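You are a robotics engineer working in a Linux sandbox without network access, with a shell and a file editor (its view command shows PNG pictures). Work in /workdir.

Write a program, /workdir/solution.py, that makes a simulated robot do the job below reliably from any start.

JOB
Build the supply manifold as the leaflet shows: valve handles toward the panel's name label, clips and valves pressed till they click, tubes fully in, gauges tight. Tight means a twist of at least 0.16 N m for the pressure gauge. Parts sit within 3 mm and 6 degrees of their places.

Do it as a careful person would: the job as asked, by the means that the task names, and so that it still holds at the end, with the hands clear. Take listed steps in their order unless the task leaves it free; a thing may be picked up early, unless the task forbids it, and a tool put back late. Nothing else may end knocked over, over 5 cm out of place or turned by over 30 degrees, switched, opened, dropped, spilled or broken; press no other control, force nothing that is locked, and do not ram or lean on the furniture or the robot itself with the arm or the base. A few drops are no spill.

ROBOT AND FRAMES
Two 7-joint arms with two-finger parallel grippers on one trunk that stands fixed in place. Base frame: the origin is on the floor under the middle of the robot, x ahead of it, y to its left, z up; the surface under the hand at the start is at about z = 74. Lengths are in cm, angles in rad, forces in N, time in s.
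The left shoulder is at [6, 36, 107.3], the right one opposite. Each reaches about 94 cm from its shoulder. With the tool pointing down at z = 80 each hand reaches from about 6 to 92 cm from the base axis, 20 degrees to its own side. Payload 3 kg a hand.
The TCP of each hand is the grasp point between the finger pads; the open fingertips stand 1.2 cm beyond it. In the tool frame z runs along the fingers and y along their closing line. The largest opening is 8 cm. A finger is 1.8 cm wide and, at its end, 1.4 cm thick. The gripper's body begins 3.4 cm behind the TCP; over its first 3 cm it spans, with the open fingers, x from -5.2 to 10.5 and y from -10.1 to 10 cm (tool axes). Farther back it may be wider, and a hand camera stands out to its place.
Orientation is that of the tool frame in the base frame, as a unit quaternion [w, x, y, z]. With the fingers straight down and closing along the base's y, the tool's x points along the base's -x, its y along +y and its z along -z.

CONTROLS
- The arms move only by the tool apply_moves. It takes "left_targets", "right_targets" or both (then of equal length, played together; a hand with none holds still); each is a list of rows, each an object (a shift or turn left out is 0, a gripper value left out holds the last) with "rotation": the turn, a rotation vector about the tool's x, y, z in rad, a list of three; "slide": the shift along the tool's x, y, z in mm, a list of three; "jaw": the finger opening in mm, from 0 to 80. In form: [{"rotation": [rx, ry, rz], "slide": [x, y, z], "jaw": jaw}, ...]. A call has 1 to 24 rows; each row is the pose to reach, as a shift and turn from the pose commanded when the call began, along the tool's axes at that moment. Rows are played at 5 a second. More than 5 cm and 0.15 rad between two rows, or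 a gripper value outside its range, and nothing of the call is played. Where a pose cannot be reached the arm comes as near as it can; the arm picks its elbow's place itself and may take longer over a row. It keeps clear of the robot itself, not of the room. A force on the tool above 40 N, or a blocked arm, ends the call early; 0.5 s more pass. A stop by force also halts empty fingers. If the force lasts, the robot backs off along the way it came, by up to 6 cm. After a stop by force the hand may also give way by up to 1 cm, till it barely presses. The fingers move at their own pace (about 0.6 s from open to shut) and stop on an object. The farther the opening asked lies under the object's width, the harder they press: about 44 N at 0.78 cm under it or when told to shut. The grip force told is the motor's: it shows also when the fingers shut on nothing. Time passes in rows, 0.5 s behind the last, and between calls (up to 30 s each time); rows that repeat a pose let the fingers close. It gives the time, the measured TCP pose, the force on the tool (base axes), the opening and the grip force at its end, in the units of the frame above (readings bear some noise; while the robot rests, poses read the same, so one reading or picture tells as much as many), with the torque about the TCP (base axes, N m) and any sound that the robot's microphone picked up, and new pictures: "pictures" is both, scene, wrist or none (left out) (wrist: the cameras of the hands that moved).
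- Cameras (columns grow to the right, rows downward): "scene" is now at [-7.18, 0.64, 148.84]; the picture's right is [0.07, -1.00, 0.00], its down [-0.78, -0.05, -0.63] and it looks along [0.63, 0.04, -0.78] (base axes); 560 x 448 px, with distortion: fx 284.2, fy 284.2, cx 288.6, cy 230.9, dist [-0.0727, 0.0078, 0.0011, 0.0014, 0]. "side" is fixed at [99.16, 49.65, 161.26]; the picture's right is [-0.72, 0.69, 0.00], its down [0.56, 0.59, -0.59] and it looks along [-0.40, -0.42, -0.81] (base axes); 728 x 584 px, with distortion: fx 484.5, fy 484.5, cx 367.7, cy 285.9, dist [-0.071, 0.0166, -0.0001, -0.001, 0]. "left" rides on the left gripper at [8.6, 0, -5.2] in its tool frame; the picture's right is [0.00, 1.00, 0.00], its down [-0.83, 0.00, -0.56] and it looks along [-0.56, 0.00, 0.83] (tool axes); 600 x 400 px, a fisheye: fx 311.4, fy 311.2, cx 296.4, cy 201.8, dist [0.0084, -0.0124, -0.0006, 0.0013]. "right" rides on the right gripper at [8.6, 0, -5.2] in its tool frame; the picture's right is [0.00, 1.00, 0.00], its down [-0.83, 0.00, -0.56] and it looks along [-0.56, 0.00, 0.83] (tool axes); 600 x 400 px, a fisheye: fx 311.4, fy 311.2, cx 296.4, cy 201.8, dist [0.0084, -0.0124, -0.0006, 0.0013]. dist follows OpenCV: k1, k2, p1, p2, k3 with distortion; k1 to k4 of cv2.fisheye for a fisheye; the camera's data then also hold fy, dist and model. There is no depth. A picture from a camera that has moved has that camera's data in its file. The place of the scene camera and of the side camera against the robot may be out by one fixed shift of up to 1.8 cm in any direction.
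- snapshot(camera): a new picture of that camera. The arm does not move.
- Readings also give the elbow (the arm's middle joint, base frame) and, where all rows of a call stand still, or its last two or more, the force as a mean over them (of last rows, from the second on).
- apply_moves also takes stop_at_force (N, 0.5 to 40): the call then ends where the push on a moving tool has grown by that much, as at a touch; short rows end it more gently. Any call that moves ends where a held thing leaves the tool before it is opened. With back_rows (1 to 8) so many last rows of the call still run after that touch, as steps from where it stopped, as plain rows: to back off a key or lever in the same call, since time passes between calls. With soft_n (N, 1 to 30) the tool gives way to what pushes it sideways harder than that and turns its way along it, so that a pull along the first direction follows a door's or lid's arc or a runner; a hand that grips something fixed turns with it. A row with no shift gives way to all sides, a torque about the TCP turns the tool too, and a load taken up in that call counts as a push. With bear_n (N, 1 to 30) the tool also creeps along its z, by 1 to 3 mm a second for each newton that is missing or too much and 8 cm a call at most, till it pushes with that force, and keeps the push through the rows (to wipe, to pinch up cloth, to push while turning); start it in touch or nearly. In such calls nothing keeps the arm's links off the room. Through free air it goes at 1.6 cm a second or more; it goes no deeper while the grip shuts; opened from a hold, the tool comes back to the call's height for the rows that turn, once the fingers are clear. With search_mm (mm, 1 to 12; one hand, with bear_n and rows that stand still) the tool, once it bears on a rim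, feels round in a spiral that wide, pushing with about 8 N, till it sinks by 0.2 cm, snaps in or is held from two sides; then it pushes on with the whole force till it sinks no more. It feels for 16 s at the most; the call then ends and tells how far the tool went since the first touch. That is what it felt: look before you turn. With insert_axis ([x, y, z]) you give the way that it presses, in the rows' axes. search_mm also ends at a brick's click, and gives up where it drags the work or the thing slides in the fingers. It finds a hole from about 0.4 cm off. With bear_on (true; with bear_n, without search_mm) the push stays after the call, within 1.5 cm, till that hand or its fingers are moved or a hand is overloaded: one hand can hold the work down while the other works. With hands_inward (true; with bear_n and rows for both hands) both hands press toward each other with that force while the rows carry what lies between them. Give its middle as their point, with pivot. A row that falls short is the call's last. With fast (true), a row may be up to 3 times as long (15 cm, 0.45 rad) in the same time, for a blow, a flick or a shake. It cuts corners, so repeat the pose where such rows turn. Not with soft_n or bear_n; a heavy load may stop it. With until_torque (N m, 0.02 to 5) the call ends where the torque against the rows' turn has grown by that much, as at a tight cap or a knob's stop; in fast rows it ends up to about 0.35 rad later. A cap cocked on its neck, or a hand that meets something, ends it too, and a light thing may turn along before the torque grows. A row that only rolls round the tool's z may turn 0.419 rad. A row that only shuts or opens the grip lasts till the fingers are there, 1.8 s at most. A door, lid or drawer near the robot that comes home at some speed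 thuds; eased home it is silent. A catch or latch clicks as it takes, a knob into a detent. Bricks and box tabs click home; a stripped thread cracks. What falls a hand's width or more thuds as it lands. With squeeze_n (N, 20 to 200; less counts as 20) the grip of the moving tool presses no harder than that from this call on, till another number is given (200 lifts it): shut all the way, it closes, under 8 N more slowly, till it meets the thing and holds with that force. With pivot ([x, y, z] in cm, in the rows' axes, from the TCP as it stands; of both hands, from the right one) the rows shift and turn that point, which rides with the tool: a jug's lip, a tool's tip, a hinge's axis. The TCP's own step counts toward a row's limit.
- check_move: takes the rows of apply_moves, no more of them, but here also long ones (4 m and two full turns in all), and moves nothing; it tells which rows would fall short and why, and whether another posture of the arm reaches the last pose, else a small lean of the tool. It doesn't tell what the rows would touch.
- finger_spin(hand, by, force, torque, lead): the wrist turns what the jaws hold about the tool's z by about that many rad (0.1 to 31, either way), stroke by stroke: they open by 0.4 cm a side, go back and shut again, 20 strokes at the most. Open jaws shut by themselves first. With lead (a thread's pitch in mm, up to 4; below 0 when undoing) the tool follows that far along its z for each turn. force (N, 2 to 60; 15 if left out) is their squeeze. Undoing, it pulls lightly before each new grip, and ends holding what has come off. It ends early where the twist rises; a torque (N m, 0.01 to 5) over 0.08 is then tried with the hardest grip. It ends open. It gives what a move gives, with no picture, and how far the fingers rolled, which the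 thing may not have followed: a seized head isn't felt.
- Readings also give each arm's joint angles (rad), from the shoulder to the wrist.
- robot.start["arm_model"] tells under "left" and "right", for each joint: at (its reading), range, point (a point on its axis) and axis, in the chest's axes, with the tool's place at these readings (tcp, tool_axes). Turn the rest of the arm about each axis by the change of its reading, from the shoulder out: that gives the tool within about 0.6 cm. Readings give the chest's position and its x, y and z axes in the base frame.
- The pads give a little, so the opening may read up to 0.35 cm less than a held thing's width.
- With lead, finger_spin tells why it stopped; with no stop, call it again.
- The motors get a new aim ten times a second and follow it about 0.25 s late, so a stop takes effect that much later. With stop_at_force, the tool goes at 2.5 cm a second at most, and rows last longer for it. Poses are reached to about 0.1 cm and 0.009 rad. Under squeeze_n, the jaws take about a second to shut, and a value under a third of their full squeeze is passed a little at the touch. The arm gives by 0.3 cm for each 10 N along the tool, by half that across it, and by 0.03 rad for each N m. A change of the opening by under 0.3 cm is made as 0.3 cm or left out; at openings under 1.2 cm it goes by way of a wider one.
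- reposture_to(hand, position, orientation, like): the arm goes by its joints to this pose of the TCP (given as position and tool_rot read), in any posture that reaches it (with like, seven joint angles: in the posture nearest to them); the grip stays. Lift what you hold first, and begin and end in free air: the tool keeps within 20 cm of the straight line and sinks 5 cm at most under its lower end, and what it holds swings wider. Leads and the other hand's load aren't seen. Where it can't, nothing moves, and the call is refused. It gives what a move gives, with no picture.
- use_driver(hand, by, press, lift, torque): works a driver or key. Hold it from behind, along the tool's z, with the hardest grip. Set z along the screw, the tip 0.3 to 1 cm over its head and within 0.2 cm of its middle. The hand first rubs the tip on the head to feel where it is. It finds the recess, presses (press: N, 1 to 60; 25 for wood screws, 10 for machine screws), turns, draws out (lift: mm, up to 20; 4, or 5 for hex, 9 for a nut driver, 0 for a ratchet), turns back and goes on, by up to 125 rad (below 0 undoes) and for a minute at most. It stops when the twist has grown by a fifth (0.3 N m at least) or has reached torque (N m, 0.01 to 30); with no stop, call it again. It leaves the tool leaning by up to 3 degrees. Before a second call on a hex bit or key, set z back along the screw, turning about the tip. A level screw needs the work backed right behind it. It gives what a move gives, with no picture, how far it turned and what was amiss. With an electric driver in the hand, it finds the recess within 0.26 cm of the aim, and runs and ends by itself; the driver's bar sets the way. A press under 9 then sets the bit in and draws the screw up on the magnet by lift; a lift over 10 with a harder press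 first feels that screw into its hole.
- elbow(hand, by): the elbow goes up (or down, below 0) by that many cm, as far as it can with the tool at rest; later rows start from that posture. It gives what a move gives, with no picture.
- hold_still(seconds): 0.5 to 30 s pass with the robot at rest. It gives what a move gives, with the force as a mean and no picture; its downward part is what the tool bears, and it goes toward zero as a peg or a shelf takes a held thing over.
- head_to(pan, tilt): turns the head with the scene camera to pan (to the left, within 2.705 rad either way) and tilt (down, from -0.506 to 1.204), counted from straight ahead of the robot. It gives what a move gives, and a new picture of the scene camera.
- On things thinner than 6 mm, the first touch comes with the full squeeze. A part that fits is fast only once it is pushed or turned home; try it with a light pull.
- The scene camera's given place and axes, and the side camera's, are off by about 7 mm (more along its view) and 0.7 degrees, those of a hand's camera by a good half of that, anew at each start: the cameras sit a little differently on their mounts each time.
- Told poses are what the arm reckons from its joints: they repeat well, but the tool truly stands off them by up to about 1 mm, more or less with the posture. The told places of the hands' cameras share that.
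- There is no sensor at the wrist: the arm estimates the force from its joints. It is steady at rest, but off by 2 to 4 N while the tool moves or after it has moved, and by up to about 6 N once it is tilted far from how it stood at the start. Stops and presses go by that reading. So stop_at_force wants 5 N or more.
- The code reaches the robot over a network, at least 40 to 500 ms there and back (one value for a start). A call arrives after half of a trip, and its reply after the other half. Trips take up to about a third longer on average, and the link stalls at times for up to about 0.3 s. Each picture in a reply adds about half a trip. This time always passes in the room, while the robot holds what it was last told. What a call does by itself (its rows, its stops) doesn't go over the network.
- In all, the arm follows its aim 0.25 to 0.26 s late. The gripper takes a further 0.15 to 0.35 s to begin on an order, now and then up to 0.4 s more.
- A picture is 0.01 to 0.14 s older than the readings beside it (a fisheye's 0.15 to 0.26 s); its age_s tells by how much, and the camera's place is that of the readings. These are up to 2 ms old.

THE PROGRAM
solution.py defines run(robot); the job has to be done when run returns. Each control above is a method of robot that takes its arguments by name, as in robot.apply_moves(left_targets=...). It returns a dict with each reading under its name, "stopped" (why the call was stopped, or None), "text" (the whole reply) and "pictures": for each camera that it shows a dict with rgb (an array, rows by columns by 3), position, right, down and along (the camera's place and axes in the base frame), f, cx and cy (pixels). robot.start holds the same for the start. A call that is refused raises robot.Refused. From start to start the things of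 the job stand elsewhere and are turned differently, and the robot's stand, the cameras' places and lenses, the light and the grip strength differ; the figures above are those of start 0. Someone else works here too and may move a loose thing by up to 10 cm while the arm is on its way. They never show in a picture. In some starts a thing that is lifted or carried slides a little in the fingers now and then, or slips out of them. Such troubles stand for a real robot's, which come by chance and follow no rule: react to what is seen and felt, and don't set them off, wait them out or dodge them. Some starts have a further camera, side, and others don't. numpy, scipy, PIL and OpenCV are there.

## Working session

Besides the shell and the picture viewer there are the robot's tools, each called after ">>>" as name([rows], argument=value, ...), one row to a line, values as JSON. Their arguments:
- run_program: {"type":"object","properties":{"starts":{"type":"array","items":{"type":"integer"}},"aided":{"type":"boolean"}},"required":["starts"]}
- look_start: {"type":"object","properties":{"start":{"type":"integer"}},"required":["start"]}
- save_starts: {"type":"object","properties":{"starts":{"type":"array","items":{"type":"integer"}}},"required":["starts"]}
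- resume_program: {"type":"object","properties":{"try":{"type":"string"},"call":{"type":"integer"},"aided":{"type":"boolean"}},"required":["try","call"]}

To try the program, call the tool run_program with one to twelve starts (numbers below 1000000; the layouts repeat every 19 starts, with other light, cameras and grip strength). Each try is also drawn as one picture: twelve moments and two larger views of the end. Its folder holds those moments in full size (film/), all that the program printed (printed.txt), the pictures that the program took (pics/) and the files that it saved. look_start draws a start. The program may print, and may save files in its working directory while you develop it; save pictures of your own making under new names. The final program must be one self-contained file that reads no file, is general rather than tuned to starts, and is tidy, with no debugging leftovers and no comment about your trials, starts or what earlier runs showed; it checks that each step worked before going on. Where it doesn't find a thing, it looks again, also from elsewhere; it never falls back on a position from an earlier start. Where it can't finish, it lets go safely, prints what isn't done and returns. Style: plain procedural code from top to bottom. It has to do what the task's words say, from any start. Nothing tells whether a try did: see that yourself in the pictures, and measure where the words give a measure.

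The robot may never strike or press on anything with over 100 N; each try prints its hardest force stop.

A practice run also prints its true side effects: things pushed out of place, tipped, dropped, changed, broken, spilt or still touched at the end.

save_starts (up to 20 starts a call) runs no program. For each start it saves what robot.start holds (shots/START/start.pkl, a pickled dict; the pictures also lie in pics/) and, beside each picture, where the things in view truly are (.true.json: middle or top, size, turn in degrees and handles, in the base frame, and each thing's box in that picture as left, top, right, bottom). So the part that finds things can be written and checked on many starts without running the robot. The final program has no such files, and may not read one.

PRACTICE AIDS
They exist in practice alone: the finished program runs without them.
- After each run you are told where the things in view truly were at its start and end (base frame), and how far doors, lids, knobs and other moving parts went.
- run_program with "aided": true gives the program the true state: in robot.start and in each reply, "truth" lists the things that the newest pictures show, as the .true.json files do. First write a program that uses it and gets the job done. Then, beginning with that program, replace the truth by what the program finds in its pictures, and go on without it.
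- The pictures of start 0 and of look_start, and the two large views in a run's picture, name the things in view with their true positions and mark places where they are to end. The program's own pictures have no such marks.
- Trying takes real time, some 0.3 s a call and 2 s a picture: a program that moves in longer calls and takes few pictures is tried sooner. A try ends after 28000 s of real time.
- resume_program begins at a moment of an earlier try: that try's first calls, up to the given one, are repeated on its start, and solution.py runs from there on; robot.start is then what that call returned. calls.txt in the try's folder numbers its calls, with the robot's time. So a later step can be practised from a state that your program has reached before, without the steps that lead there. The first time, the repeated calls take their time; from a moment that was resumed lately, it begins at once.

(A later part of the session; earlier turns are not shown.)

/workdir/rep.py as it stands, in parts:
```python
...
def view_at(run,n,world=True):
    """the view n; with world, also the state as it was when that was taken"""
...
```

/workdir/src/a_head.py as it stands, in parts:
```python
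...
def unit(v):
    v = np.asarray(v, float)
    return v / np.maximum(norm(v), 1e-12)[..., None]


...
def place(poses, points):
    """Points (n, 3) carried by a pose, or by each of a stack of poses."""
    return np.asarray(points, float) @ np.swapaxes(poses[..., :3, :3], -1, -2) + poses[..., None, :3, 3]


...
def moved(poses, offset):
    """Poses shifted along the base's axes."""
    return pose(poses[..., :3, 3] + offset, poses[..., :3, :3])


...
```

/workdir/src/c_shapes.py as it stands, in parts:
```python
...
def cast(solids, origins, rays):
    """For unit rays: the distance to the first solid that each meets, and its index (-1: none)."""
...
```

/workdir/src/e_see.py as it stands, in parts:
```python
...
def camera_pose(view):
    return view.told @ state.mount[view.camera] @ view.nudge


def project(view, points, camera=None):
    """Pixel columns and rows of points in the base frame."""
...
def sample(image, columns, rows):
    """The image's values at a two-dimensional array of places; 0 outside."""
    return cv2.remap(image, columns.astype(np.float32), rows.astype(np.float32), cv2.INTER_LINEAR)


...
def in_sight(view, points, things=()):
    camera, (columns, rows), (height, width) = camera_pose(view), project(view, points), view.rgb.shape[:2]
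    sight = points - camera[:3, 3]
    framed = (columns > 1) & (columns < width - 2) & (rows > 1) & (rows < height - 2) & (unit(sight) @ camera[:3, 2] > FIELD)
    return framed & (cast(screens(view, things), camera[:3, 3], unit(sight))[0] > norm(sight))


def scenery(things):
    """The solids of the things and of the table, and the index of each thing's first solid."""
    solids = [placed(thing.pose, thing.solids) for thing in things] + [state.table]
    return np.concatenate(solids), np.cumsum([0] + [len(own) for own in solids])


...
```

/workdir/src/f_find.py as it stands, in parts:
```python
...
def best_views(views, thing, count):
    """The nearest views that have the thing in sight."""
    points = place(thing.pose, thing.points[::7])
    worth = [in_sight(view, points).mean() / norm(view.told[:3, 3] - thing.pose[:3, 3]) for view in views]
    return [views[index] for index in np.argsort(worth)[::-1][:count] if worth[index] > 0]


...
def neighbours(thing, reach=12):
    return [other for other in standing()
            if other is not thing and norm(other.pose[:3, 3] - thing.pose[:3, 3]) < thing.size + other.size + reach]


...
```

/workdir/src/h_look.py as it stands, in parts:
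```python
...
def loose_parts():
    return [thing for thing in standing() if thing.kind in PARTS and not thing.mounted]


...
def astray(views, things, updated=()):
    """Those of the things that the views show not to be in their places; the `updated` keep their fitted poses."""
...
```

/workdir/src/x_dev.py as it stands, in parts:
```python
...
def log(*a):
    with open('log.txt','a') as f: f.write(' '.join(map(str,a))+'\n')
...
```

```bash
cd /workdir && export OMP_NUM_THREADS=1 OPENBLAS_NUM_THREADS=1; cat > t20.py <<'EOF'
from rep import *
import re
def bareness(views,thing):
    """The share of a thing's place in the views that shows bare wood or table instead."""
    solids,firsts=scenery([thing,*neighbours(thing)]); bare=[]
    points=place(thing.pose,thing.points)
    for view in views:
        eye=camera_pose(view)[:3,3]; shown=points[in_sight(view,points,[thing])]
        if len(shown):
            first=cast(solids,eye,unit(shown-eye))[1]
            shown=shown[(first>=0)&(first<firsts[1])]
            if len(shown): bare+=list(sample(view.shares,*project(view,shown[None]))[0,:,:2].sum(1)/255)
    return np.sum(bare)/(len(bare)+5)
rng=np.random.default_rng(0); P={};A={}
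for run in ('016_start16','016_start11'):
    L=open(f'runs/{run}/log.txt').read()
    for n in map(int,re.findall(r'pic (\d+)\nastray',L)):
        v=view_at(run,n); ts=[t for t in loose_parts() if best_views([v],t,1)]
        astray([v],ts)
        for t in ts:
            if t.border>8: P.setdefault(t.kind,[]).append((t.support,bareness([v],t),t.border,n))
        for t in ts[:4]:
            p=t.pose; a=rng.uniform(0,6.3); t.pose=moved(p,rng.uniform(1.5,6)*np.array([math.cos(a),math.sin(a),0])); astray([v],[t])
            if t.border>8 and best_views([v],t,1): A.setdefault(t.kind,[]).append((t.support,bareness([v],t),t.border))
            t.pose=p
for k in P:
    p=np.array(P[k]);a=np.array(A.get(k,[(0,0,0)]))
    print(k,len(p),'present sup',np.percentile(p[:,0],[0,2,10,50]).round(2),'bare',np.percentile(p[:,1],[50,90,98,100]).round(2),'| absent',len(a),'sup',np.percentile(a[:,0],[50,80,90,100]).round(2),'bare',np.percentile(a[:,1],[0,10,20,50]).round(2))
    print('   low:',p[p[:,0]<0.35].round(2).tolist())
EOF
python3 t20.py; grep -A3 'bear_n.: 30' runs/016_start16/log.txt | sed 's/M=\[[^]]*\]//; s/the commanded pose.*//; s/stops so far[^/]*//' | cut -c1-170 | head -24
```

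```text
header 8 present sup [0.61 0.62 0.63 0.72] bare [0.11 0.14 0.16 0.16] | absent 8 sup [0.04 0.08 0.15 0.29] bare [0.36 0.57 0.67 0.7 ]
   low: []
tube 125 present sup [0.08 0.44 0.65 0.84] bare [0.15 0.24 0.35 0.4 ] | absent 94 sup [0.01 0.26 0.46 0.84] bare [0.06 0.34 0.43 0.69]
   low: [[0.24, 0.18, 20.33, 176.0], [0.08, 0.3, 11.13, 306.0]]
gauge 36 present sup [0.43 0.43 0.67 0.78] bare [0.1  0.22 0.46 0.47] | absent 21 sup [0.03 0.06 0.08 0.14] bare [0.02 0.36 0.45 0.86]
   low: []
valve 110 present sup [0.27 0.35 0.55 0.7 ] bare [0.15 0.36 0.52 0.6 ] | absent 28 sup [0.03 0.09 0.12 0.27] bare [0.03 0.29 0.34 0.67]
   low: [[0.35, 0.14, 26.64, 256.0], [0.27, 0.09, 20.88, 258.0], [0.34, 0.6, 13.85, 279.0]]
clip 34 present sup [0.58 0.6  0.71 0.88] bare [0.11 0.24 0.3  0.32] | absent 3 sup [0.   0.09 0.12 0.15] bare [0.63 0.66 0.68 0.76]
   low: []
  #128 227.2 apply l 15r [0. 0. 0.] 0.0 j-1 {'bear_n': 30, 'insert_axis': [0.01, -0.01, 1.0]} -> p=[71.93, 21.7, 81.35] F=[-11.2, 1.09, 27.64]  o=5.74 g=41.7 | heard: sna
  #129 228.3 apply l 2r [ 0.3 -1.6 -9. ] 0.0 j-1  -> p=[71.93, 21.7, 81.34] F=[-1.6, -3.1, 12.3]  o=5.74 g=42.1 | 
  #130 229.4 apply l 2r [-0.3 -0.1 -3.8] 0.0 j-1  -> p=[71.92, 21.7, 81.34] F=[5.0, -4.7, 3.4]  o=5.74 g=41.8 | 
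  #131 230.6 apply l 2r [-0.5  0.9 -1.1] 0.0 j-1  -> p=[71.92, 21.7, 81.34] F=[2.3, -2.7, 2.5]  o=5.74 g=42.0 | 
--
  #155 281.3 apply l 15r [0. 0. 0.] 0.0 j-1 {'bear_n': 30, 'insert_axis': [-0.0, -0.01, 1.0]} -> p=[71.1, -2.45, 81.29] F=[-12.93, 7.26, 27.1]  o=5.74 g=41.9 | heard: sna
  #156 282.4 apply l 2r [ 1.2 -1.9 -8.8] 0.0 j-1  -> p=[71.09, -2.45, 81.29] F=[0.4, -1.2, 11.8]  o=5.74 g=41.9 | 
  #157 283.6 apply l 2r [-0.2  0.3 -3.5] 0.0 j-1  -> p=[71.09, -2.45, 81.29] F=[2.0, -2.9, 6.5]  o=5.74 g=42.0 | 
  #158 284.7 apply l 2r [-0.4  0.5 -1.9] 0.0 j-1  -> p=[71.09, -2.45, 81.29] F=[2.2, -3.4, 2.9]  o=5.74 g=42.3 | 
--
  #198 365.1 apply l 15r [0. 0. 0.] 0.0 j-1 {'bear_n': 30, 'insert_axis': [0.09, -0.01, 1.0]} -> p=[63.22, 22.0, 81.16] F=[-11.51, 1.05, 27.68]  o=5.74 g=42.0 | 
  #199 366.2 apply l 2r [-0.5 -1.6 -9. ] 0.0 j-1  -> p=[63.21, 22.02, 81.16] F=[1.3, -2.2, 9.1]  o=5.74 g=41.9 | 
  #200 367.4 apply l 2r [-0.4  0.4 -2.8] 0.0 j-1  -> p=[63.2, 22.02, 81.16] F=[1.0, -0.9, 3.6]  o=5.74 g=42.1 | 
  #201 368.5 apply l 2r [-0.1  0.3 -1.2] 0.0 j-1  -> p=[63.16, 22.02, 81.16] F=[1.7, -1.0, 2.2]  o=5.74 g=41.5 | 
--
  #221 402.0 apply r 15r [0. 0. 0.] 0.0 j-1 {'bear_n': 30, 'insert_axis': [0.02, -0.0, 1.0]} -> p=[62.3, -2.28, 81.28] F=[-9.57, -5.16, 27.73]  o=5.74 g=42.3 | heard: sna
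  #222 403.2 apply r 2r [ 0.7  1.1 -9.1] 0.0 j-1  -> p=[62.3, -2.28, 81.28] F=[-0.4, 3.1, 9.1]  o=5.74 g=42.2 | 
  #223 404.3 apply r 2r [-0.5 -0.3 -2.9] 0.0 j-1  -> p=[62.29, -2.28, 81.28] F=[0.1, 2.2, 3.1]  o=5.74 g=42.2 | 
  #224 405.4 apply r 2r [-0.3 -0.4 -1.1] 0.0 j-1  -> p=[62.29, -2.28, 81.28] F=[0.8, 3.0, 1.0]  o=5.74 g=41.2 | 
--
  #256 468.3 apply r 15r [0. 0. 0.] 0.0 j-1 {'bear_n': 30, 'insert_axis': [-0.0, -0.03, 1.0]} -> p=[71.57, 6.98, 83.91] F=[-12.91, -6.0, 27.14]  o=2.71 g=41.7 | 
  #257 469.4 apply r 2r [ 1.4 -1.1 -9.3] 0.0 j-1  -> p=[71.51, 6.95, 83.86] F=[-2.8, 1.4, 11.9]  o=2.71 g=42.0 | 
  #258 470.5 apply r 2r [ 0.1  0.4 -4.2] 0.0 j-1  -> p=[71.48, 6.94, 83.86] F=[-0.8, 1.0, 5.9]  o=2.71 g=42.1 | 
  #259 471.7 apply r 2r [-0.2  0.3 -2.4] 0.0 j-1  -> p=[71.45, 6.94, 83.88] F=[-2.3, 1.0, 1.7]  o=2.71 g=41.8 | 
```

```bash
cd /workdir && ls && wc -l src/*.py
```

```text
G.json
a.txt
alldet.sh
allplan.sh
b.txt
base.py
build.py
crop.py
det
det.py
dev.py
e1.py
e2.py
e3.py
e3b.py
e3lib.py
e4.py
fit.pkl
fitshape.py
kin_test.py
la.npy
labels.py
lb.npy
lib.py
montage.py
mv.py
old_x_dev.py
pics
ps.txt
rep.py
runs
shots
solution.py
src
start0
t1.py
t10.py
t11.py
t12.py
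t13.py
t14.py
t15.py
t16.py
t17.py
t18.py
t19.py
t2.py
t20.py
t3.py
t4.py
t5.py
t6.py
t7.py
t8.py
t8b.py
t9.py
train.py
v
   114 src/a_head.py
    74 src/b_kin.py
   191 src/c_shapes.py
   218 src/d_move.py
   276 src/e_see.py
   291 src/f_find.py
   291 src/g_grasp.py
   238 src/h_look.py
   319 src/i_work.py
   100 src/x_dev.py
  2112 total
```

```bash
cd /workdir && cat src/a_head.py src/b_kin.py src/c_shapes.py
```

```text
"""Builds the supply manifold with two arms and their hand cameras.

Lengths are in cm and angles in rad. A pose is a 4 x 4 matrix; most helpers also take stacks of them.
"""
import functools
import itertools
import math
from types import SimpleNamespace

import cv2
import numpy as np
from scipy import ndimage
from scipy.linalg import block_diag
from scipy.spatial.distance import cdist
from scipy.spatial.transform import Rotation

ARMS = ("left", "right")
OTHER = {"left": "right", "right": "left"}
SIDE = {"left": 1.0, "right": -1.0}
X, Y, Z = np.eye(3)

state = SimpleNamespace()


class Setback(Exception):
    """A step did not work out; the caller may look again and retry it."""


def among(thing, things):
    return any(thing is other for other in things)


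# ---------------------------------------------------------------- poses

def norm(v):
    return np.linalg.norm(v, axis=-1)


def unit(v):
    v = np.asarray(v, float)
    return v / np.maximum(norm(v), 1e-12)[..., None]


def pose(position=(0, 0, 0), rotation=np.eye(3)):
    position, rotation = np.asarray(position, float), np.asarray(rotation, float)
    out = np.zeros(np.broadcast_shapes(position.shape[:-1], rotation.shape[:-2]) + (4, 4))
    out[..., :3, :3], out[..., :3, 3], out[..., 3, 3] = rotation, position, 1.0
    return out


def shift(x=0.0, y=0.0, z=0.0):
    return pose(np.stack(np.broadcast_arrays(x, y, z), -1))


def spin(vector):
    """The pose that turns by a rotation vector."""
    vector = np.asarray(vector, float)
    matrix = Rotation.from_rotvec(vector.reshape(-1, 3)).as_matrix()
    return pose(rotation=matrix.reshape(vector.shape + (3,)))


def turn(axis, angle):
    return spin(np.asarray(angle, float)[..., None] * axis)


def turn_vector(poses):
    vector = Rotation.from_matrix(poses[..., :3, :3].reshape(-1, 3, 3)).as_rotvec()
    return vector.reshape(poses.shape[:-2] + (3,))


def inverse(poses):
    back = np.swapaxes(poses[..., :3, :3], -1, -2)
    return pose(-(back @ poses[..., :3, 3:])[..., 0], back)


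def place(poses, points):
    """Points (n, 3) carried by a pose, or by each of a stack of poses."""
    return np.asarray(points, float) @ np.swapaxes(poses[..., :3, :3], -1, -2) + poses[..., None, :3, 3]


def frame(position, z_axis, x_hint):
    z_axis = unit(z_axis)
    y_axis = unit(np.cross(z_axis, x_hint))
    return pose(position, np.stack(np.broadcast_arrays(np.cross(y_axis, z_axis), y_axis, z_axis), -1))


def moved(poses, offset):
    """Poses shifted along the base's axes."""
    return pose(poses[..., :3, 3] + offset, poses[..., :3, :3])


def gap(first, second):
    """Distance and angle between poses."""
    step = inverse(first) @ second
    return norm(step[..., :3, 3]), norm(turn_vector(step))


def blend(first, second, shares):
    step = inverse(first) @ second
    shares = np.asarray(shares, float)[:, None]
    return first @ moved(spin(shares * turn_vector(step)), shares * step[:3, 3])


def combinations(*choices):
    """All products of one pose from each stack, in order."""
    out = np.eye(4)[None]
    for stack in choices:
        out = (out[:, None] @ np.reshape(stack, (1, -1, 4, 4))).reshape(-1, 4, 4)
    return out


DOWN = turn(Y, math.pi)


# ---------------------------------------------------------------- the arms' kinematics

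def read_arm_model(arm):
    told = state.reply["arm_model"][arm]
    chest = pose(state.reply["chest position"], np.transpose(state.reply["chest axes"]))
    axes = unit(np.array(told["axis"]) @ chest[:3, :3].T)
    cross = np.array([np.cross(np.eye(3), axis) for axis in axes])
    tool = chest @ frame(told["tcp"], told["tool_axes"][2], told["tool_axes"][0])
    return SimpleNamespace(at=np.array(told["at"]), limits=np.array(told["range"]), axes=axes, cross=cross,
                           points=place(chest, told["point"]), tool=tool)


def forward(arm, angles):
    """Tool poses, Jacobians and joint centres for a stack of joint angles."""
    model = state.model[arm]
    change = (angles - model.at)[..., None, None]
    turns = np.eye(3) + np.sin(change) * model.cross + (1 - np.cos(change)) * (model.cross @ model.cross)
    links = pose(model.points - (turns @ model.points[..., None])[..., 0], turns)
    for joint in range(1, 7):
        links[:, joint] = links[:, joint - 1] @ links[:, joint]
    axes = (links[..., :3, :3] @ model.axes[..., None])[..., 0]
    centres = (links[..., :3, :3] @ model.points[..., None])[..., 0] + links[..., :3, 3]
    tool = links[:, 6] @ model.tool
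    jacobian = np.concatenate([np.cross(axes, tool[:, None, :3, 3] - centres) / 30, axes], -1)
    return tool, np.swapaxes(jacobian, 1, 2), centres


def track(arm, angles, goals, rounds, free=np.ones(7)):
    """Least joint motion toward the goals, as the arm makes it. Gives the angles and what is missed."""
    for done in range(rounds + 1):
        tool, jacobian, _ = forward(arm, angles)
        error = np.concatenate([(goals[:, :3, 3] - tool[:, :3, 3]) / 30, turn_vector(goals @ inverse(tool))], 1)
        if done == rounds:
            return angles, norm(error) * 30
        jacobian = jacobian * free
        across = np.swapaxes(jacobian, 1, 2)
        step = (across @ np.linalg.solve(jacobian @ across + 2e-4 * np.eye(6), error[..., None]))[..., 0]
        angles = angles + step / np.maximum(1.0, np.abs(step).max(1, keepdims=True) / 0.5)


def joint_room(arm, angles):
    """How far the tightest joint is from its end; a stretched elbow counts as an end."""
    low, high = state.model[arm].limits.T
    return np.minimum(np.minimum(angles - low, high - angles).min(-1), angles[..., 3] - 0.62)


def posture(arm, goals):
    """Elbow-up joint angles for the goals, and their room to the joints' ends (below 0: out of reach)."""
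    model = state.model[arm]
    ahead = goals[:, :3, 3] - 15 * goals[:, :3, 2] - model.points[0]
    angles = np.tile([0.0, 0.2, 0.0, 2.0, 0.0, 1.0, -0.8], (len(goals), 1))
    angles[:, 0] = np.arctan2(ahead[:, 1], ahead[:, 0]) * model.axes[0, 2]
    tool = forward(arm, angles)[0]
    swing = np.cross(tool[:, :3, 2], goals[:, :3, 2])
    swing = unit(swing) * np.arctan2(norm(swing), (tool[:, :3, 2] * goals[:, :3, 2]).sum(1))[:, None]
    roll = turn_vector(inverse(spin(swing) @ tool) @ goals)[:, 2]
    angles[:, 6] += roll * np.sign(model.axes[6] @ model.tool[:3, 2])
    angles, missed = track(arm, angles, goals, 10, free=np.array([1, 1, 0, 1, 1, 1, 1.0]))
    middle = model.limits[6].mean()
    angles[:, 6] = (angles[:, 6] - middle + math.pi) % (2 * math.pi) - math.pi + middle
    return angles, np.where(missed < 0.05, joint_room(arm, angles), -1.0)


def follow(arm, start, paths):
    """Joint angles along a stack of tool paths, and each path's least room to the joints' ends."""
    angles = np.broadcast_to(start, (len(paths), 7))
    trail, room = [], np.full(len(paths), np.inf)
    for index in range(paths.shape[1]):
        angles, missed = track(arm, angles, paths[:, index], 2)
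        room = np.minimum(room, np.where(missed < 0.3, joint_room(arm, angles), -1.0))
        trail.append(angles)
    return np.stack(trail, 1), room


# ---------------------------------------------------------------- shapes of the parts and of the hand

COLOURS = ("green", "wood", "brass", "copper", "red", "blue", "black", "white", "other")
SOLID = np.dtype([("pose", float, (4, 4)), ("half", float, 3), ("round", bool), ("colour", int)])

TABLE = 74.0
BOARD, PANEL = 0.9, 1.85
ROW = {"red": 5.0, "blue": -3.8}
SADDLE, PIN = 12.2, 2.06
STUBS, NIPPLE = (-8.4, -3.0, 2.4), 8.0
LEAN = 0.52
PEG, PEGS = 0.45, np.array([(x, y, 0) for x in (4, -2) for y in (-10.5, -3.5, 3.5)] + [(-0.4, 11, 0)])


def box(centre, size, colour="other", turned=np.eye(4)):
    return shift(*centre) @ turned, np.array(size) / 2, False, COLOURS.index(colour)


def rod(centre, radius, length, colour="other", turned=np.eye(4)):
    return shift(*centre) @ turned, (radius, radius, length / 2), True, COLOURS.index(colour)


def panel_shape(colour):
    solids = [box((0, 0, PANEL / 2), (32.85, 18.85, PANEL), "wood"), box((0, -8.5, PANEL), (12, 1.4, 0.04), "white")]
    for colour, row in ROW.items():
        solids.append(box((0, row - 2.8, PANEL), (7, 1.6, 0.04), colour))
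        for end in (-1, 1):
            solids.append(box((end * SADDLE, row, 2.24), (2.0, 5.6, 0.78), colour))
            solids.append(box((end * 14.51, row, 2.95), (0.76, 2.38, 2.2), colour))
            for side in (-1, 1):
                solids.append(rod((end * SADDLE, row + side * PIN, 4.1), 0.49, 2.94, colour))
                solids.append(rod((end * SADDLE, row + side * PIN, 6.13), 0.27, 1.14))
    return solids


def board_shape(colour):
    return [box((0, 0, BOARD / 2), (23.85, 29.85, BOARD), "wood")]


def leaflet_shape(colour):
    return [box((0, 0, 15), (0.3, 42, 30), "white")]


def header_shape(colour):
    solids = [box((0, 0, 0), (26.3, 2.9, 2.9), "brass"), rod((NIPPLE, 0, 2.15), 0.6, 1.4, "brass")]
    solids += [box((end * 13.55, 0, 0), (0.8, 2.75, 2.75), colour) for end in (-1, 1)]
    for along in STUBS:
        solids += [rod((along, 0, 1.67), 1.22, 0.45, "brass"), rod((along, 0, 2.83), 0.77, 1.88, "copper"),
                   rod((along, 0, 3.78), 0.59, 0.04, "black")]
    return solids


def clip_shape(colour):
    return [box((0, 0, 0), (1.8, 5.8, 1.18), "black")]


def gauge_shape(colour):
    return [rod((0, 0, 1.16), 2.08, 1.94, "black"), rod((0, 0, 2.14), 1.88, 0.04, "white"),
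            rod((0, 0, -0.98), 1.04, 2.35, "brass")]


def valve_shape(colour):
    return [rod((0, 0, 0), 1.3, 5.2, "brass"), rod((0, 0, 0), 1.38, 1.8, "brass"), rod((0, 0, 2.78), 1.25, 0.36, "black"),
            rod((0, 0, -2.78), 1.25, 0.36, "black"), rod((0, -1.7, 0), 0.38, 0.8, "brass", turn(X, math.pi / 2)),
            box((0, -2.35, 0), (0.85, 0.6, 3.25), colour)]


def tube_shape(colour):
    return [rod((0, 0, 0), 0.79, 7.5, colour)]


SHAPES = {"panel": panel_shape, "board": board_shape, "leaflet": leaflet_shape, "header": header_shape,
          "clip": clip_shape, "gauge": gauge_shape, "valve": valve_shape, "tube": tube_shape}

PARTS = ("header", "tube", "gauge", "valve", "clip")
ROUND = turn(Z, np.arange(24) * math.pi / 12)
SYMMETRIES = {"panel": np.eye(4)[None], "leaflet": np.eye(4)[None], "header": np.eye(4)[None], "board": ROUND[::12],
              "clip": combinations(ROUND[::12], turn(Y, np.array([0, math.pi]))), "gauge": ROUND,
              "valve": turn(Y, np.array([0, math.pi])), "tube": combinations(ROUND, turn(Y, np.array([0, math.pi])))}

PALM = np.array([box((0, 0, -4.9), (4.4, 20.6, 3.0)), box((0, 0, -9.0), (6.0, 20.8, 5.2)),
                 box((-4.0, 0, -6.5), (2.5, 3.4, 4.0)), box((9.3, 0, -6.4), (2.6, 2.6, 2.6), turned=turn(Y, -0.6)),
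                 box((5.6, 0, -8.0), (7.0, 1.0, 1.0), turned=turn(Y, -0.4)), box((0, 0, -13.5), (6.4, 19, 4.4)),
                 rod((0, 0, -19), 4.6, 16)], SOLID)


def finger_shape(opening):
    solids = []
    for side in (-1, 1):
        solids += [box((0, side * (opening / 2 + 0.73), 0.3), (1.8, 1.46, 1.8)),
                   box((0, side * (opening / 2 + 1.4), -1.1), (2.0, 1.4, 1.0)),
                   box((0, side * (opening / 2 + 1.7), -2.5), (2.1, 1.9, 1.8))]
    return np.array(solids, SOLID)


def placed(where, solids, grown=0.0):
    solids = solids.copy()
    solids["pose"] = where @ solids["pose"]
    solids["half"] += grown
    return solids


def surface(solids, spacing):
    """Points on the solids' surfaces, edges included."""
    points = []
    for solid in solids:
        half = solid["half"]
        ticks = [np.linspace(-reach, reach, 1 + math.ceil(2 * reach / spacing)) for reach in half]
        if solid["round"]:
            rings = [(half[0], z) for z in ticks[2]]
            rings += [(radius, end * half[2]) for radius in ticks[0][:-1] if radius >= 0 for end in (-1, 1)]
            own = np.array([(radius * math.cos(angle), radius * math.sin(angle), z) for radius, z in rings
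                            for angle in np.linspace(0, 2 * math.pi, 2 + int(7 * radius / spacing))[:-1]])
        else:
            own = np.stack(np.meshgrid(*ticks), -1).reshape(-1, 3)
            own = own[(np.abs(own) > half - 1e-9).any(1)]
        points.append(place(solid["pose"], own))
    return np.concatenate(points)


def distance_to(solids, points):
    """Distance from points (..., 3) to the nearest solid; below 0 inside."""
    flat, back = np.float32(points).reshape(-1, 3).T, np.float32(inverse(solids["pose"]))
    own = np.abs(back[:, :3, :3] @ flat + back[:, :3, 3:])
    own[solids["round"], 0], own[solids["round"], 1] = np.hypot(*own[solids["round"], :2].swapaxes(0, 1)), 0
    beyond = own - np.float32(solids["half"])[..., None]
    distances = np.sqrt((np.maximum(beyond, 0) ** 2).sum(1)) + np.minimum(beyond.max(1), 0)
    return distances.min(0).reshape(np.shape(points)[:-1])


def cast(solids, origins, rays):
    """For unit rays: the distance to the first solid that each meets, and its index (-1: none)."""
    origins = np.broadcast_to(origins, rays.shape)
    centres = solids["pose"][:, :3, 3]
    ahead = rays @ centres.T - (rays * origins).sum(1)[:, None]
    apart = (centres ** 2).sum(1) - 2 * origins @ centres.T + (origins ** 2).sum(1)[:, None] - ahead ** 2
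    ray, index = np.nonzero(apart < (solids["half"] ** 2).sum(1))
    axes, half, is_round = solids["pose"][index, :3, :3], solids["half"][index], solids["round"][index]
    start = np.einsum("ni,nij->nj", origins[ray] - centres[index], axes)
    way = np.einsum("ni,nij->nj", rays[ray], axes) + 1e-12
    middle, reach = -start / way, half / np.abs(way)
    slope = (way[:, :2] ** 2).sum(1)
    closest = -(start[:, :2] * way[:, :2]).sum(1) / slope
    inside = (half[:, 0] ** 2 - ((start[:, :2] + closest[:, None] * way[:, :2]) ** 2).sum(1)) / slope
    middle[is_round, :2] = closest[is_round, None]
    reach[is_round, :2] = (np.sign(inside) * np.sqrt(np.abs(inside)))[is_round, None]
    enter, leave = (middle - reach).max(1), (middle + reach).min(1)
    hits = np.nonzero((enter < leave) & (enter > 0))[0]
    hits = hits[np.argsort(-enter[hits])]
    depth, first = np.full(len(rays), np.inf), np.full(len(rays), -1)
    depth[ray[hits]], first[ray[hits]] = enter[hits], index[hits]
    return depth, first


def rims(solids, spacing):
    """Points on the solids' sharp edges, with the edge's direction, its two faces' normals and its solid."""
    found, owners = [], []
    for index, solid in enumerate(solids):
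        half, own = solid["half"], []
        if solid["round"]:
            for angle in np.linspace(0, 2 * math.pi, max(12, int(6.3 * half[0] / spacing)), endpoint=False):
                out = math.cos(angle) * X + math.sin(angle) * Y
                own += [(half * (out + cap), np.cross(Z, out), out, cap) for cap in (Z, -Z)]
        else:
            for along, first, second in ((X, Y, Z), (Y, Z, X), (Z, X, Y)):
                count = round(2 * half @ along / spacing)
                for step, one, two in itertools.product(range(count), (first, -first), (second, -second)):
                    own.append((half * (along * ((2 * step + 1) / count - 1) + one + two), along, one, two))
        own = np.reshape(own, (-1, 4, 3)) @ solid["pose"][:3, :3].T
        own[:, 0] += solid["pose"][:3, 3]
        found.append(own)
        owners += [index] * len(own)
    return np.concatenate(found), np.array(owners)


@functools.lru_cache(None)
def shape_of(kind, colour):
    solids = np.array(SHAPES[kind](colour), SOLID)
    size = (norm(solids["pose"][:, :3, 3]) + norm(solids["half"])).max()
    spacing = 0.25 if size < 8 else 0.5
    return dict(solids=solids, size=size, spacing=spacing, rims=rims(solids, spacing),
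                dense=surface(solids, 0.18), points=surface(solids, 2 * spacing))


def new_thing(kind, colour, where):
    return SimpleNamespace(kind=kind, colour=colour, pose=where, mounted=False, **shape_of(kind, colour))


PALM_POINTS = np.concatenate([surface(PALM[:5], 0.8), surface(PALM[5:], 1.5)])
```

```bash
cd /workdir && cat src/d_move.py
```

```text
# ---------------------------------------------------------------- free space

CELL, CORNER, CELLS = 0.2, np.array([10.0, -90.0]), (600, 900)
MARGINS = (0.1, 0.3, 0.6, 1.0, 2.0)


def cells_of(points):
    return tuple(np.clip((points[..., axis] - CORNER[axis]) / CELL, 0, CELLS[axis] - 1).astype(int) for axis in (0, 1))


def disc(radius):
    span = np.arange(-math.ceil(radius), math.ceil(radius) + 1)
    return (np.hypot(span[:, None], span) <= radius + 0.01).astype(np.uint8)


def height_map(without=()):
    """The height of everything known to stand on the table."""
    heights = state.ground.copy()
    for thing in standing():
        if not among(thing, without):
            points = place(thing.pose, thing.dense)
            np.maximum.at(heights, cells_of(points), points[:, 2].astype(np.float32))
    return heights


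def obstacles(without=()):
    """Height maps, widened by each of the margins."""
    heights = height_map(without)
    return [cv2.dilate(heights, disc(margin / CELL)) for margin in MARGINS]


def room_around(maps, poses, points, above=1.0):
    """The widest margin that the points keep at each pose; `above` scales its upright part."""
    room = np.zeros(len(poses))
    for first in range(0, len(poses), 500):
        part = np.float32(poses[first:first + 500, :3])
        there = (part[..., :3] @ np.float32(points).T + part[..., 3:]).swapaxes(1, 2)
        rows, columns = cells_of(there)
        cells, alive = rows * CELLS[1] + columns, np.arange(len(there))
        for margin, heights in zip(MARGINS, maps):
            alive = alive[(there[alive, :, 2] - heights.take(cells[alive])).min(1) > above * margin + 0.05]
            room[first + alive] = margin
    return room


def link_balls(arm, angles):
    """Centres of balls along the upper arm, the forearm and the wrist."""
    centres = forward(arm, angles)[2]
    upper = [centres[:, 0] + share * (centres[:, 3] - centres[:, 0]) for share in (0.0, 0.5)]
    fore = [centres[:, 3] + share * (centres[:, 5] - centres[:, 3]) for share in np.linspace(0, 1, 6)]
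    return np.stack(upper + fore + [centres[:, 6]], 1)


def links_clear(maps, arm, angles):
    under = unit([(math.cos(angle), math.sin(angle), -slope) for slope in (0.3, 1.2) for angle in range(6)] + [-Z])
    points = link_balls(arm, angles)[:, 2:8, None] + 7.5 * under
    return (points[..., 2] > maps[-1][cells_of(points)] + 1.0).all((1, 2))


def arms_apart(arm, angles, other_angles):
    """Rough distance between the arms, hands included."""
    def balls(which, at):
        hand = place(forward(which, at)[0], [(0, -6, -7), (0, 6, -7), (6, 0, -6), (0, 0, -2)])
        return np.concatenate([link_balls(which, at), hand], 1)
    own, other = balls(arm, angles), balls(OTHER[arm], other_angles)
    radii = np.array([8.5] * 8 + [6.0] * 5)
    return (norm(own[:, :, None] - other[:, None]) - radii[:, None] - radii).min((1, 2))


# ---------------------------------------------------------------- moving

def tool_pose(arm):
    w, x, y, z = state.reply[f"{arm}_tool_rot"]
    return pose(state.reply[f"{arm}_position"], Rotation.from_quat([x, y, z, w]).as_matrix())


def joints(arm):
    return np.array(state.reply[f"{arm}_joint angles"])


def opening(arm):
    return state.reply[f"{arm}_opening"]


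def command(control, **arguments):
    try:
        state.reply = getattr(state.robot, control)(**arguments)
    except state.robot.Refused as refusal:
        raise Setback(f"{control} was refused: {refusal}")
    for arm, hold in state.holds.items():
        hold.thing.pose = tool_pose(arm) @ inverse(hold.grasp)
    return state.reply


def rows_for(arm, path, jaw=None):
    steps = inverse(tool_pose(arm)) @ path
    grip = {} if jaw is None else {"jaw": float(np.clip(jaw * 10, 0, 80))}
    return [{"rotation": rotation.tolist(), "slide": (step[:3, 3] * 10).tolist(), **grip}
            for step, rotation in zip(steps, turn_vector(steps))]


def play(arm, path, jaw=None, **options):
    return command("apply_moves", **{f"{arm}_targets": rows_for(arm, np.asarray(path), jaw)}, **options)


def paced(corners, pace):
    """Poses through the corners, at most `pace` cm apart and with a like limit on their turn."""
    distances, angles = gap(corners[:-1], corners[1:])
    marks = np.concatenate([[0], np.cumsum(np.maximum(distances / pace, angles / min(0.125, pace * 0.05)) + 1e-6)])
    path = []
    for mark in np.linspace(0, marks[-1], 1 + math.ceil(marks[-1]))[1:]:
        leg = min(np.searchsorted(marks, mark) - 1, len(corners) - 2)
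        path.append(blend(corners[leg], corners[leg + 1], [(mark - marks[leg]) / (marks[leg + 1] - marks[leg])])[0])


def glide(arm, corners, pace=2.0, jaw=None, **options):
    """Moves through the given poses and checks that the tool got there."""
    path = paced(np.concatenate([tool_pose(arm)[None], np.reshape(corners, (-1, 4, 4))]), pace)
    for leg in np.array_split(path, math.ceil(len(path) / 20)):
        reply = play(arm, np.concatenate([leg, leg[-1:]]), jaw, **options)
        if not reply["stopped"] and 0.2 < gap(tool_pose(arm), leg[-1])[0] < 2:
            reply = play(arm, [leg[-1]] * 2, jaw, **options)
        distance, angle = gap(tool_pose(arm), leg[-1])
        if reply["stopped"] or distance > 0.6 or angle > 0.04:
            raise Setback(f"the {arm} hand did not get to its aim ({reply['stopped'] or 'it fell short'})")


def set_jaws(arm, width, **options):
    play(arm, [tool_pose(arm)] * 5, width, **options)


def carried_points(arm):
    points = [PALM_POINTS[::3], surface(finger_shape(opening(arm)), 1.0)]
    if arm in state.holds:
        hold = state.holds[arm]
        points.append(place(inverse(hold.grasp), hold.thing.points[::2]))
    return np.concatenate(points)


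def carried_solids(arm):
    load = [placed(hold.thing.pose, hold.thing.solids) for holder, hold in state.holds.items() if holder == arm]
    return np.concatenate([hand_solids(tool_pose(arm), opening(arm), False)] + load)


def routes(arm, goal, goal_angles):
    """Ways to the goal, the plainest first: up, across with the wrist's natural turn, and down."""
    start, angles = tool_pose(arm), joints(arm)
    shares = np.linspace(0, 1, 25)[:, None]
    turning = forward(arm, angles + shares * (goal_angles - angles))[0]
    turning[0], turning[-1] = start, goal
    found = []
    for height, inward in itertools.product((0, 88, 93, 98, 104, 111), (0, 8, -10)):
        ends = [np.append(end[:2, 3], max(end[2, 3], height)) for end in (start, goal)]
        line = ends[0] + shares * (ends[1] - ends[0])
        line += inward * np.sin(math.pi * shares) * unit((state.model[arm].points[0] - line) * [1, 1, 0])
        across = pose(line, turning[:, :3, :3])
        legs = np.linspace(0, 1, 6)
        found.append(np.concatenate([blend(start, across[0], legs), across[1:-1], blend(across[-1], goal, legs)]))
    found = np.array(found)
    return found[np.argsort(gap(found[:, :-1], found[:, 1:])[0].sum(1), kind="stable")]


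def plan_travel(arm, goal, maps):
    angles, room = posture(arm, goal[None])
    if room[0] < 0.03:
        return None
    paths = routes(arm, goal, angles[0])
    trails, rooms = follow(arm, joints(arm), paths)
    points, other, other_hand = carried_points(arm), joints(OTHER[arm])[None], carried_solids(OTHER[arm])
    for path, trail in zip(paths[rooms > 0.02], trails[rooms > 0.02]):
        fine = paced(path, 1.2)
        kept, apart = room_around(maps, fine, points), arms_apart(arm, trail, other)
        lifting = np.minimum(norm(fine[:, :2, 3] - path[0, :2, 3]) + gap(fine, path[0])[1] * 10,
                             norm(fine[:, :2, 3] - path[-1, :2, 3]) + gap(fine, path[-1])[1] * 10)
        if ((kept >= np.minimum(lifting - 0.2, 2.0)).all() and links_clear(maps, arm, trail).all()
                and apart.min() >= min(3.0, apart[0], apart[-1]) - 2.0
                and (apart.min() > 5 or distance_to(other_hand, place(fine, points[::2])).min() > 3)):
            return path
    return None


def straighten_elbow(arm):
    """Gives the arm its elbow-up posture again, with the tool at rest."""
    here = tool_pose(arm)
    angles, room = posture(arm, here[None])
    if room[0] > 0.03 and 0.35 < np.abs(angles[0] - joints(arm)).max() < 2.5:
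        x, y, z, w = Rotation.from_matrix(here[:3, :3]).as_quat().tolist()
        command("reposture_to", hand=arm, position=here[:3, 3].tolist(), orientation=[w, x, y, z],
                like=angles[0].tolist())


def rest_pose(arm):
    return shift(36, SIDE[arm] * 38, 110) @ DOWN


def travel(arm, goal, jaw=None):
    """Takes the hand through free air to the goal; the other hand makes way if need be."""
    maps = obstacles()
    path = plan_travel(arm, goal, maps)
    if path is None and OTHER[arm] not in state.holds and gap(tool_pose(OTHER[arm]), rest_pose(OTHER[arm]))[0] > 2:
        aside = plan_travel(OTHER[arm], rest_pose(OTHER[arm]), maps)
        if aside is not None:
            glide(OTHER[arm], aside, 4.0)
            path = plan_travel(arm, goal, maps)
    for height in (100, 110):
        if path is None:
            between = shift(52, SIDE[arm] * 22, height) @ DOWN
            detour = plan_travel(arm, between, maps)
            if detour is not None:
                glide(arm, detour, 4.0)
                straighten_elbow(arm)
                path = plan_travel(arm, goal, maps)
    if path is None:
        raise Setback(f"no clear way for the {arm} hand")
    glide(arm, path, 3.0 if arm in state.holds else 4.0, jaw)
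```

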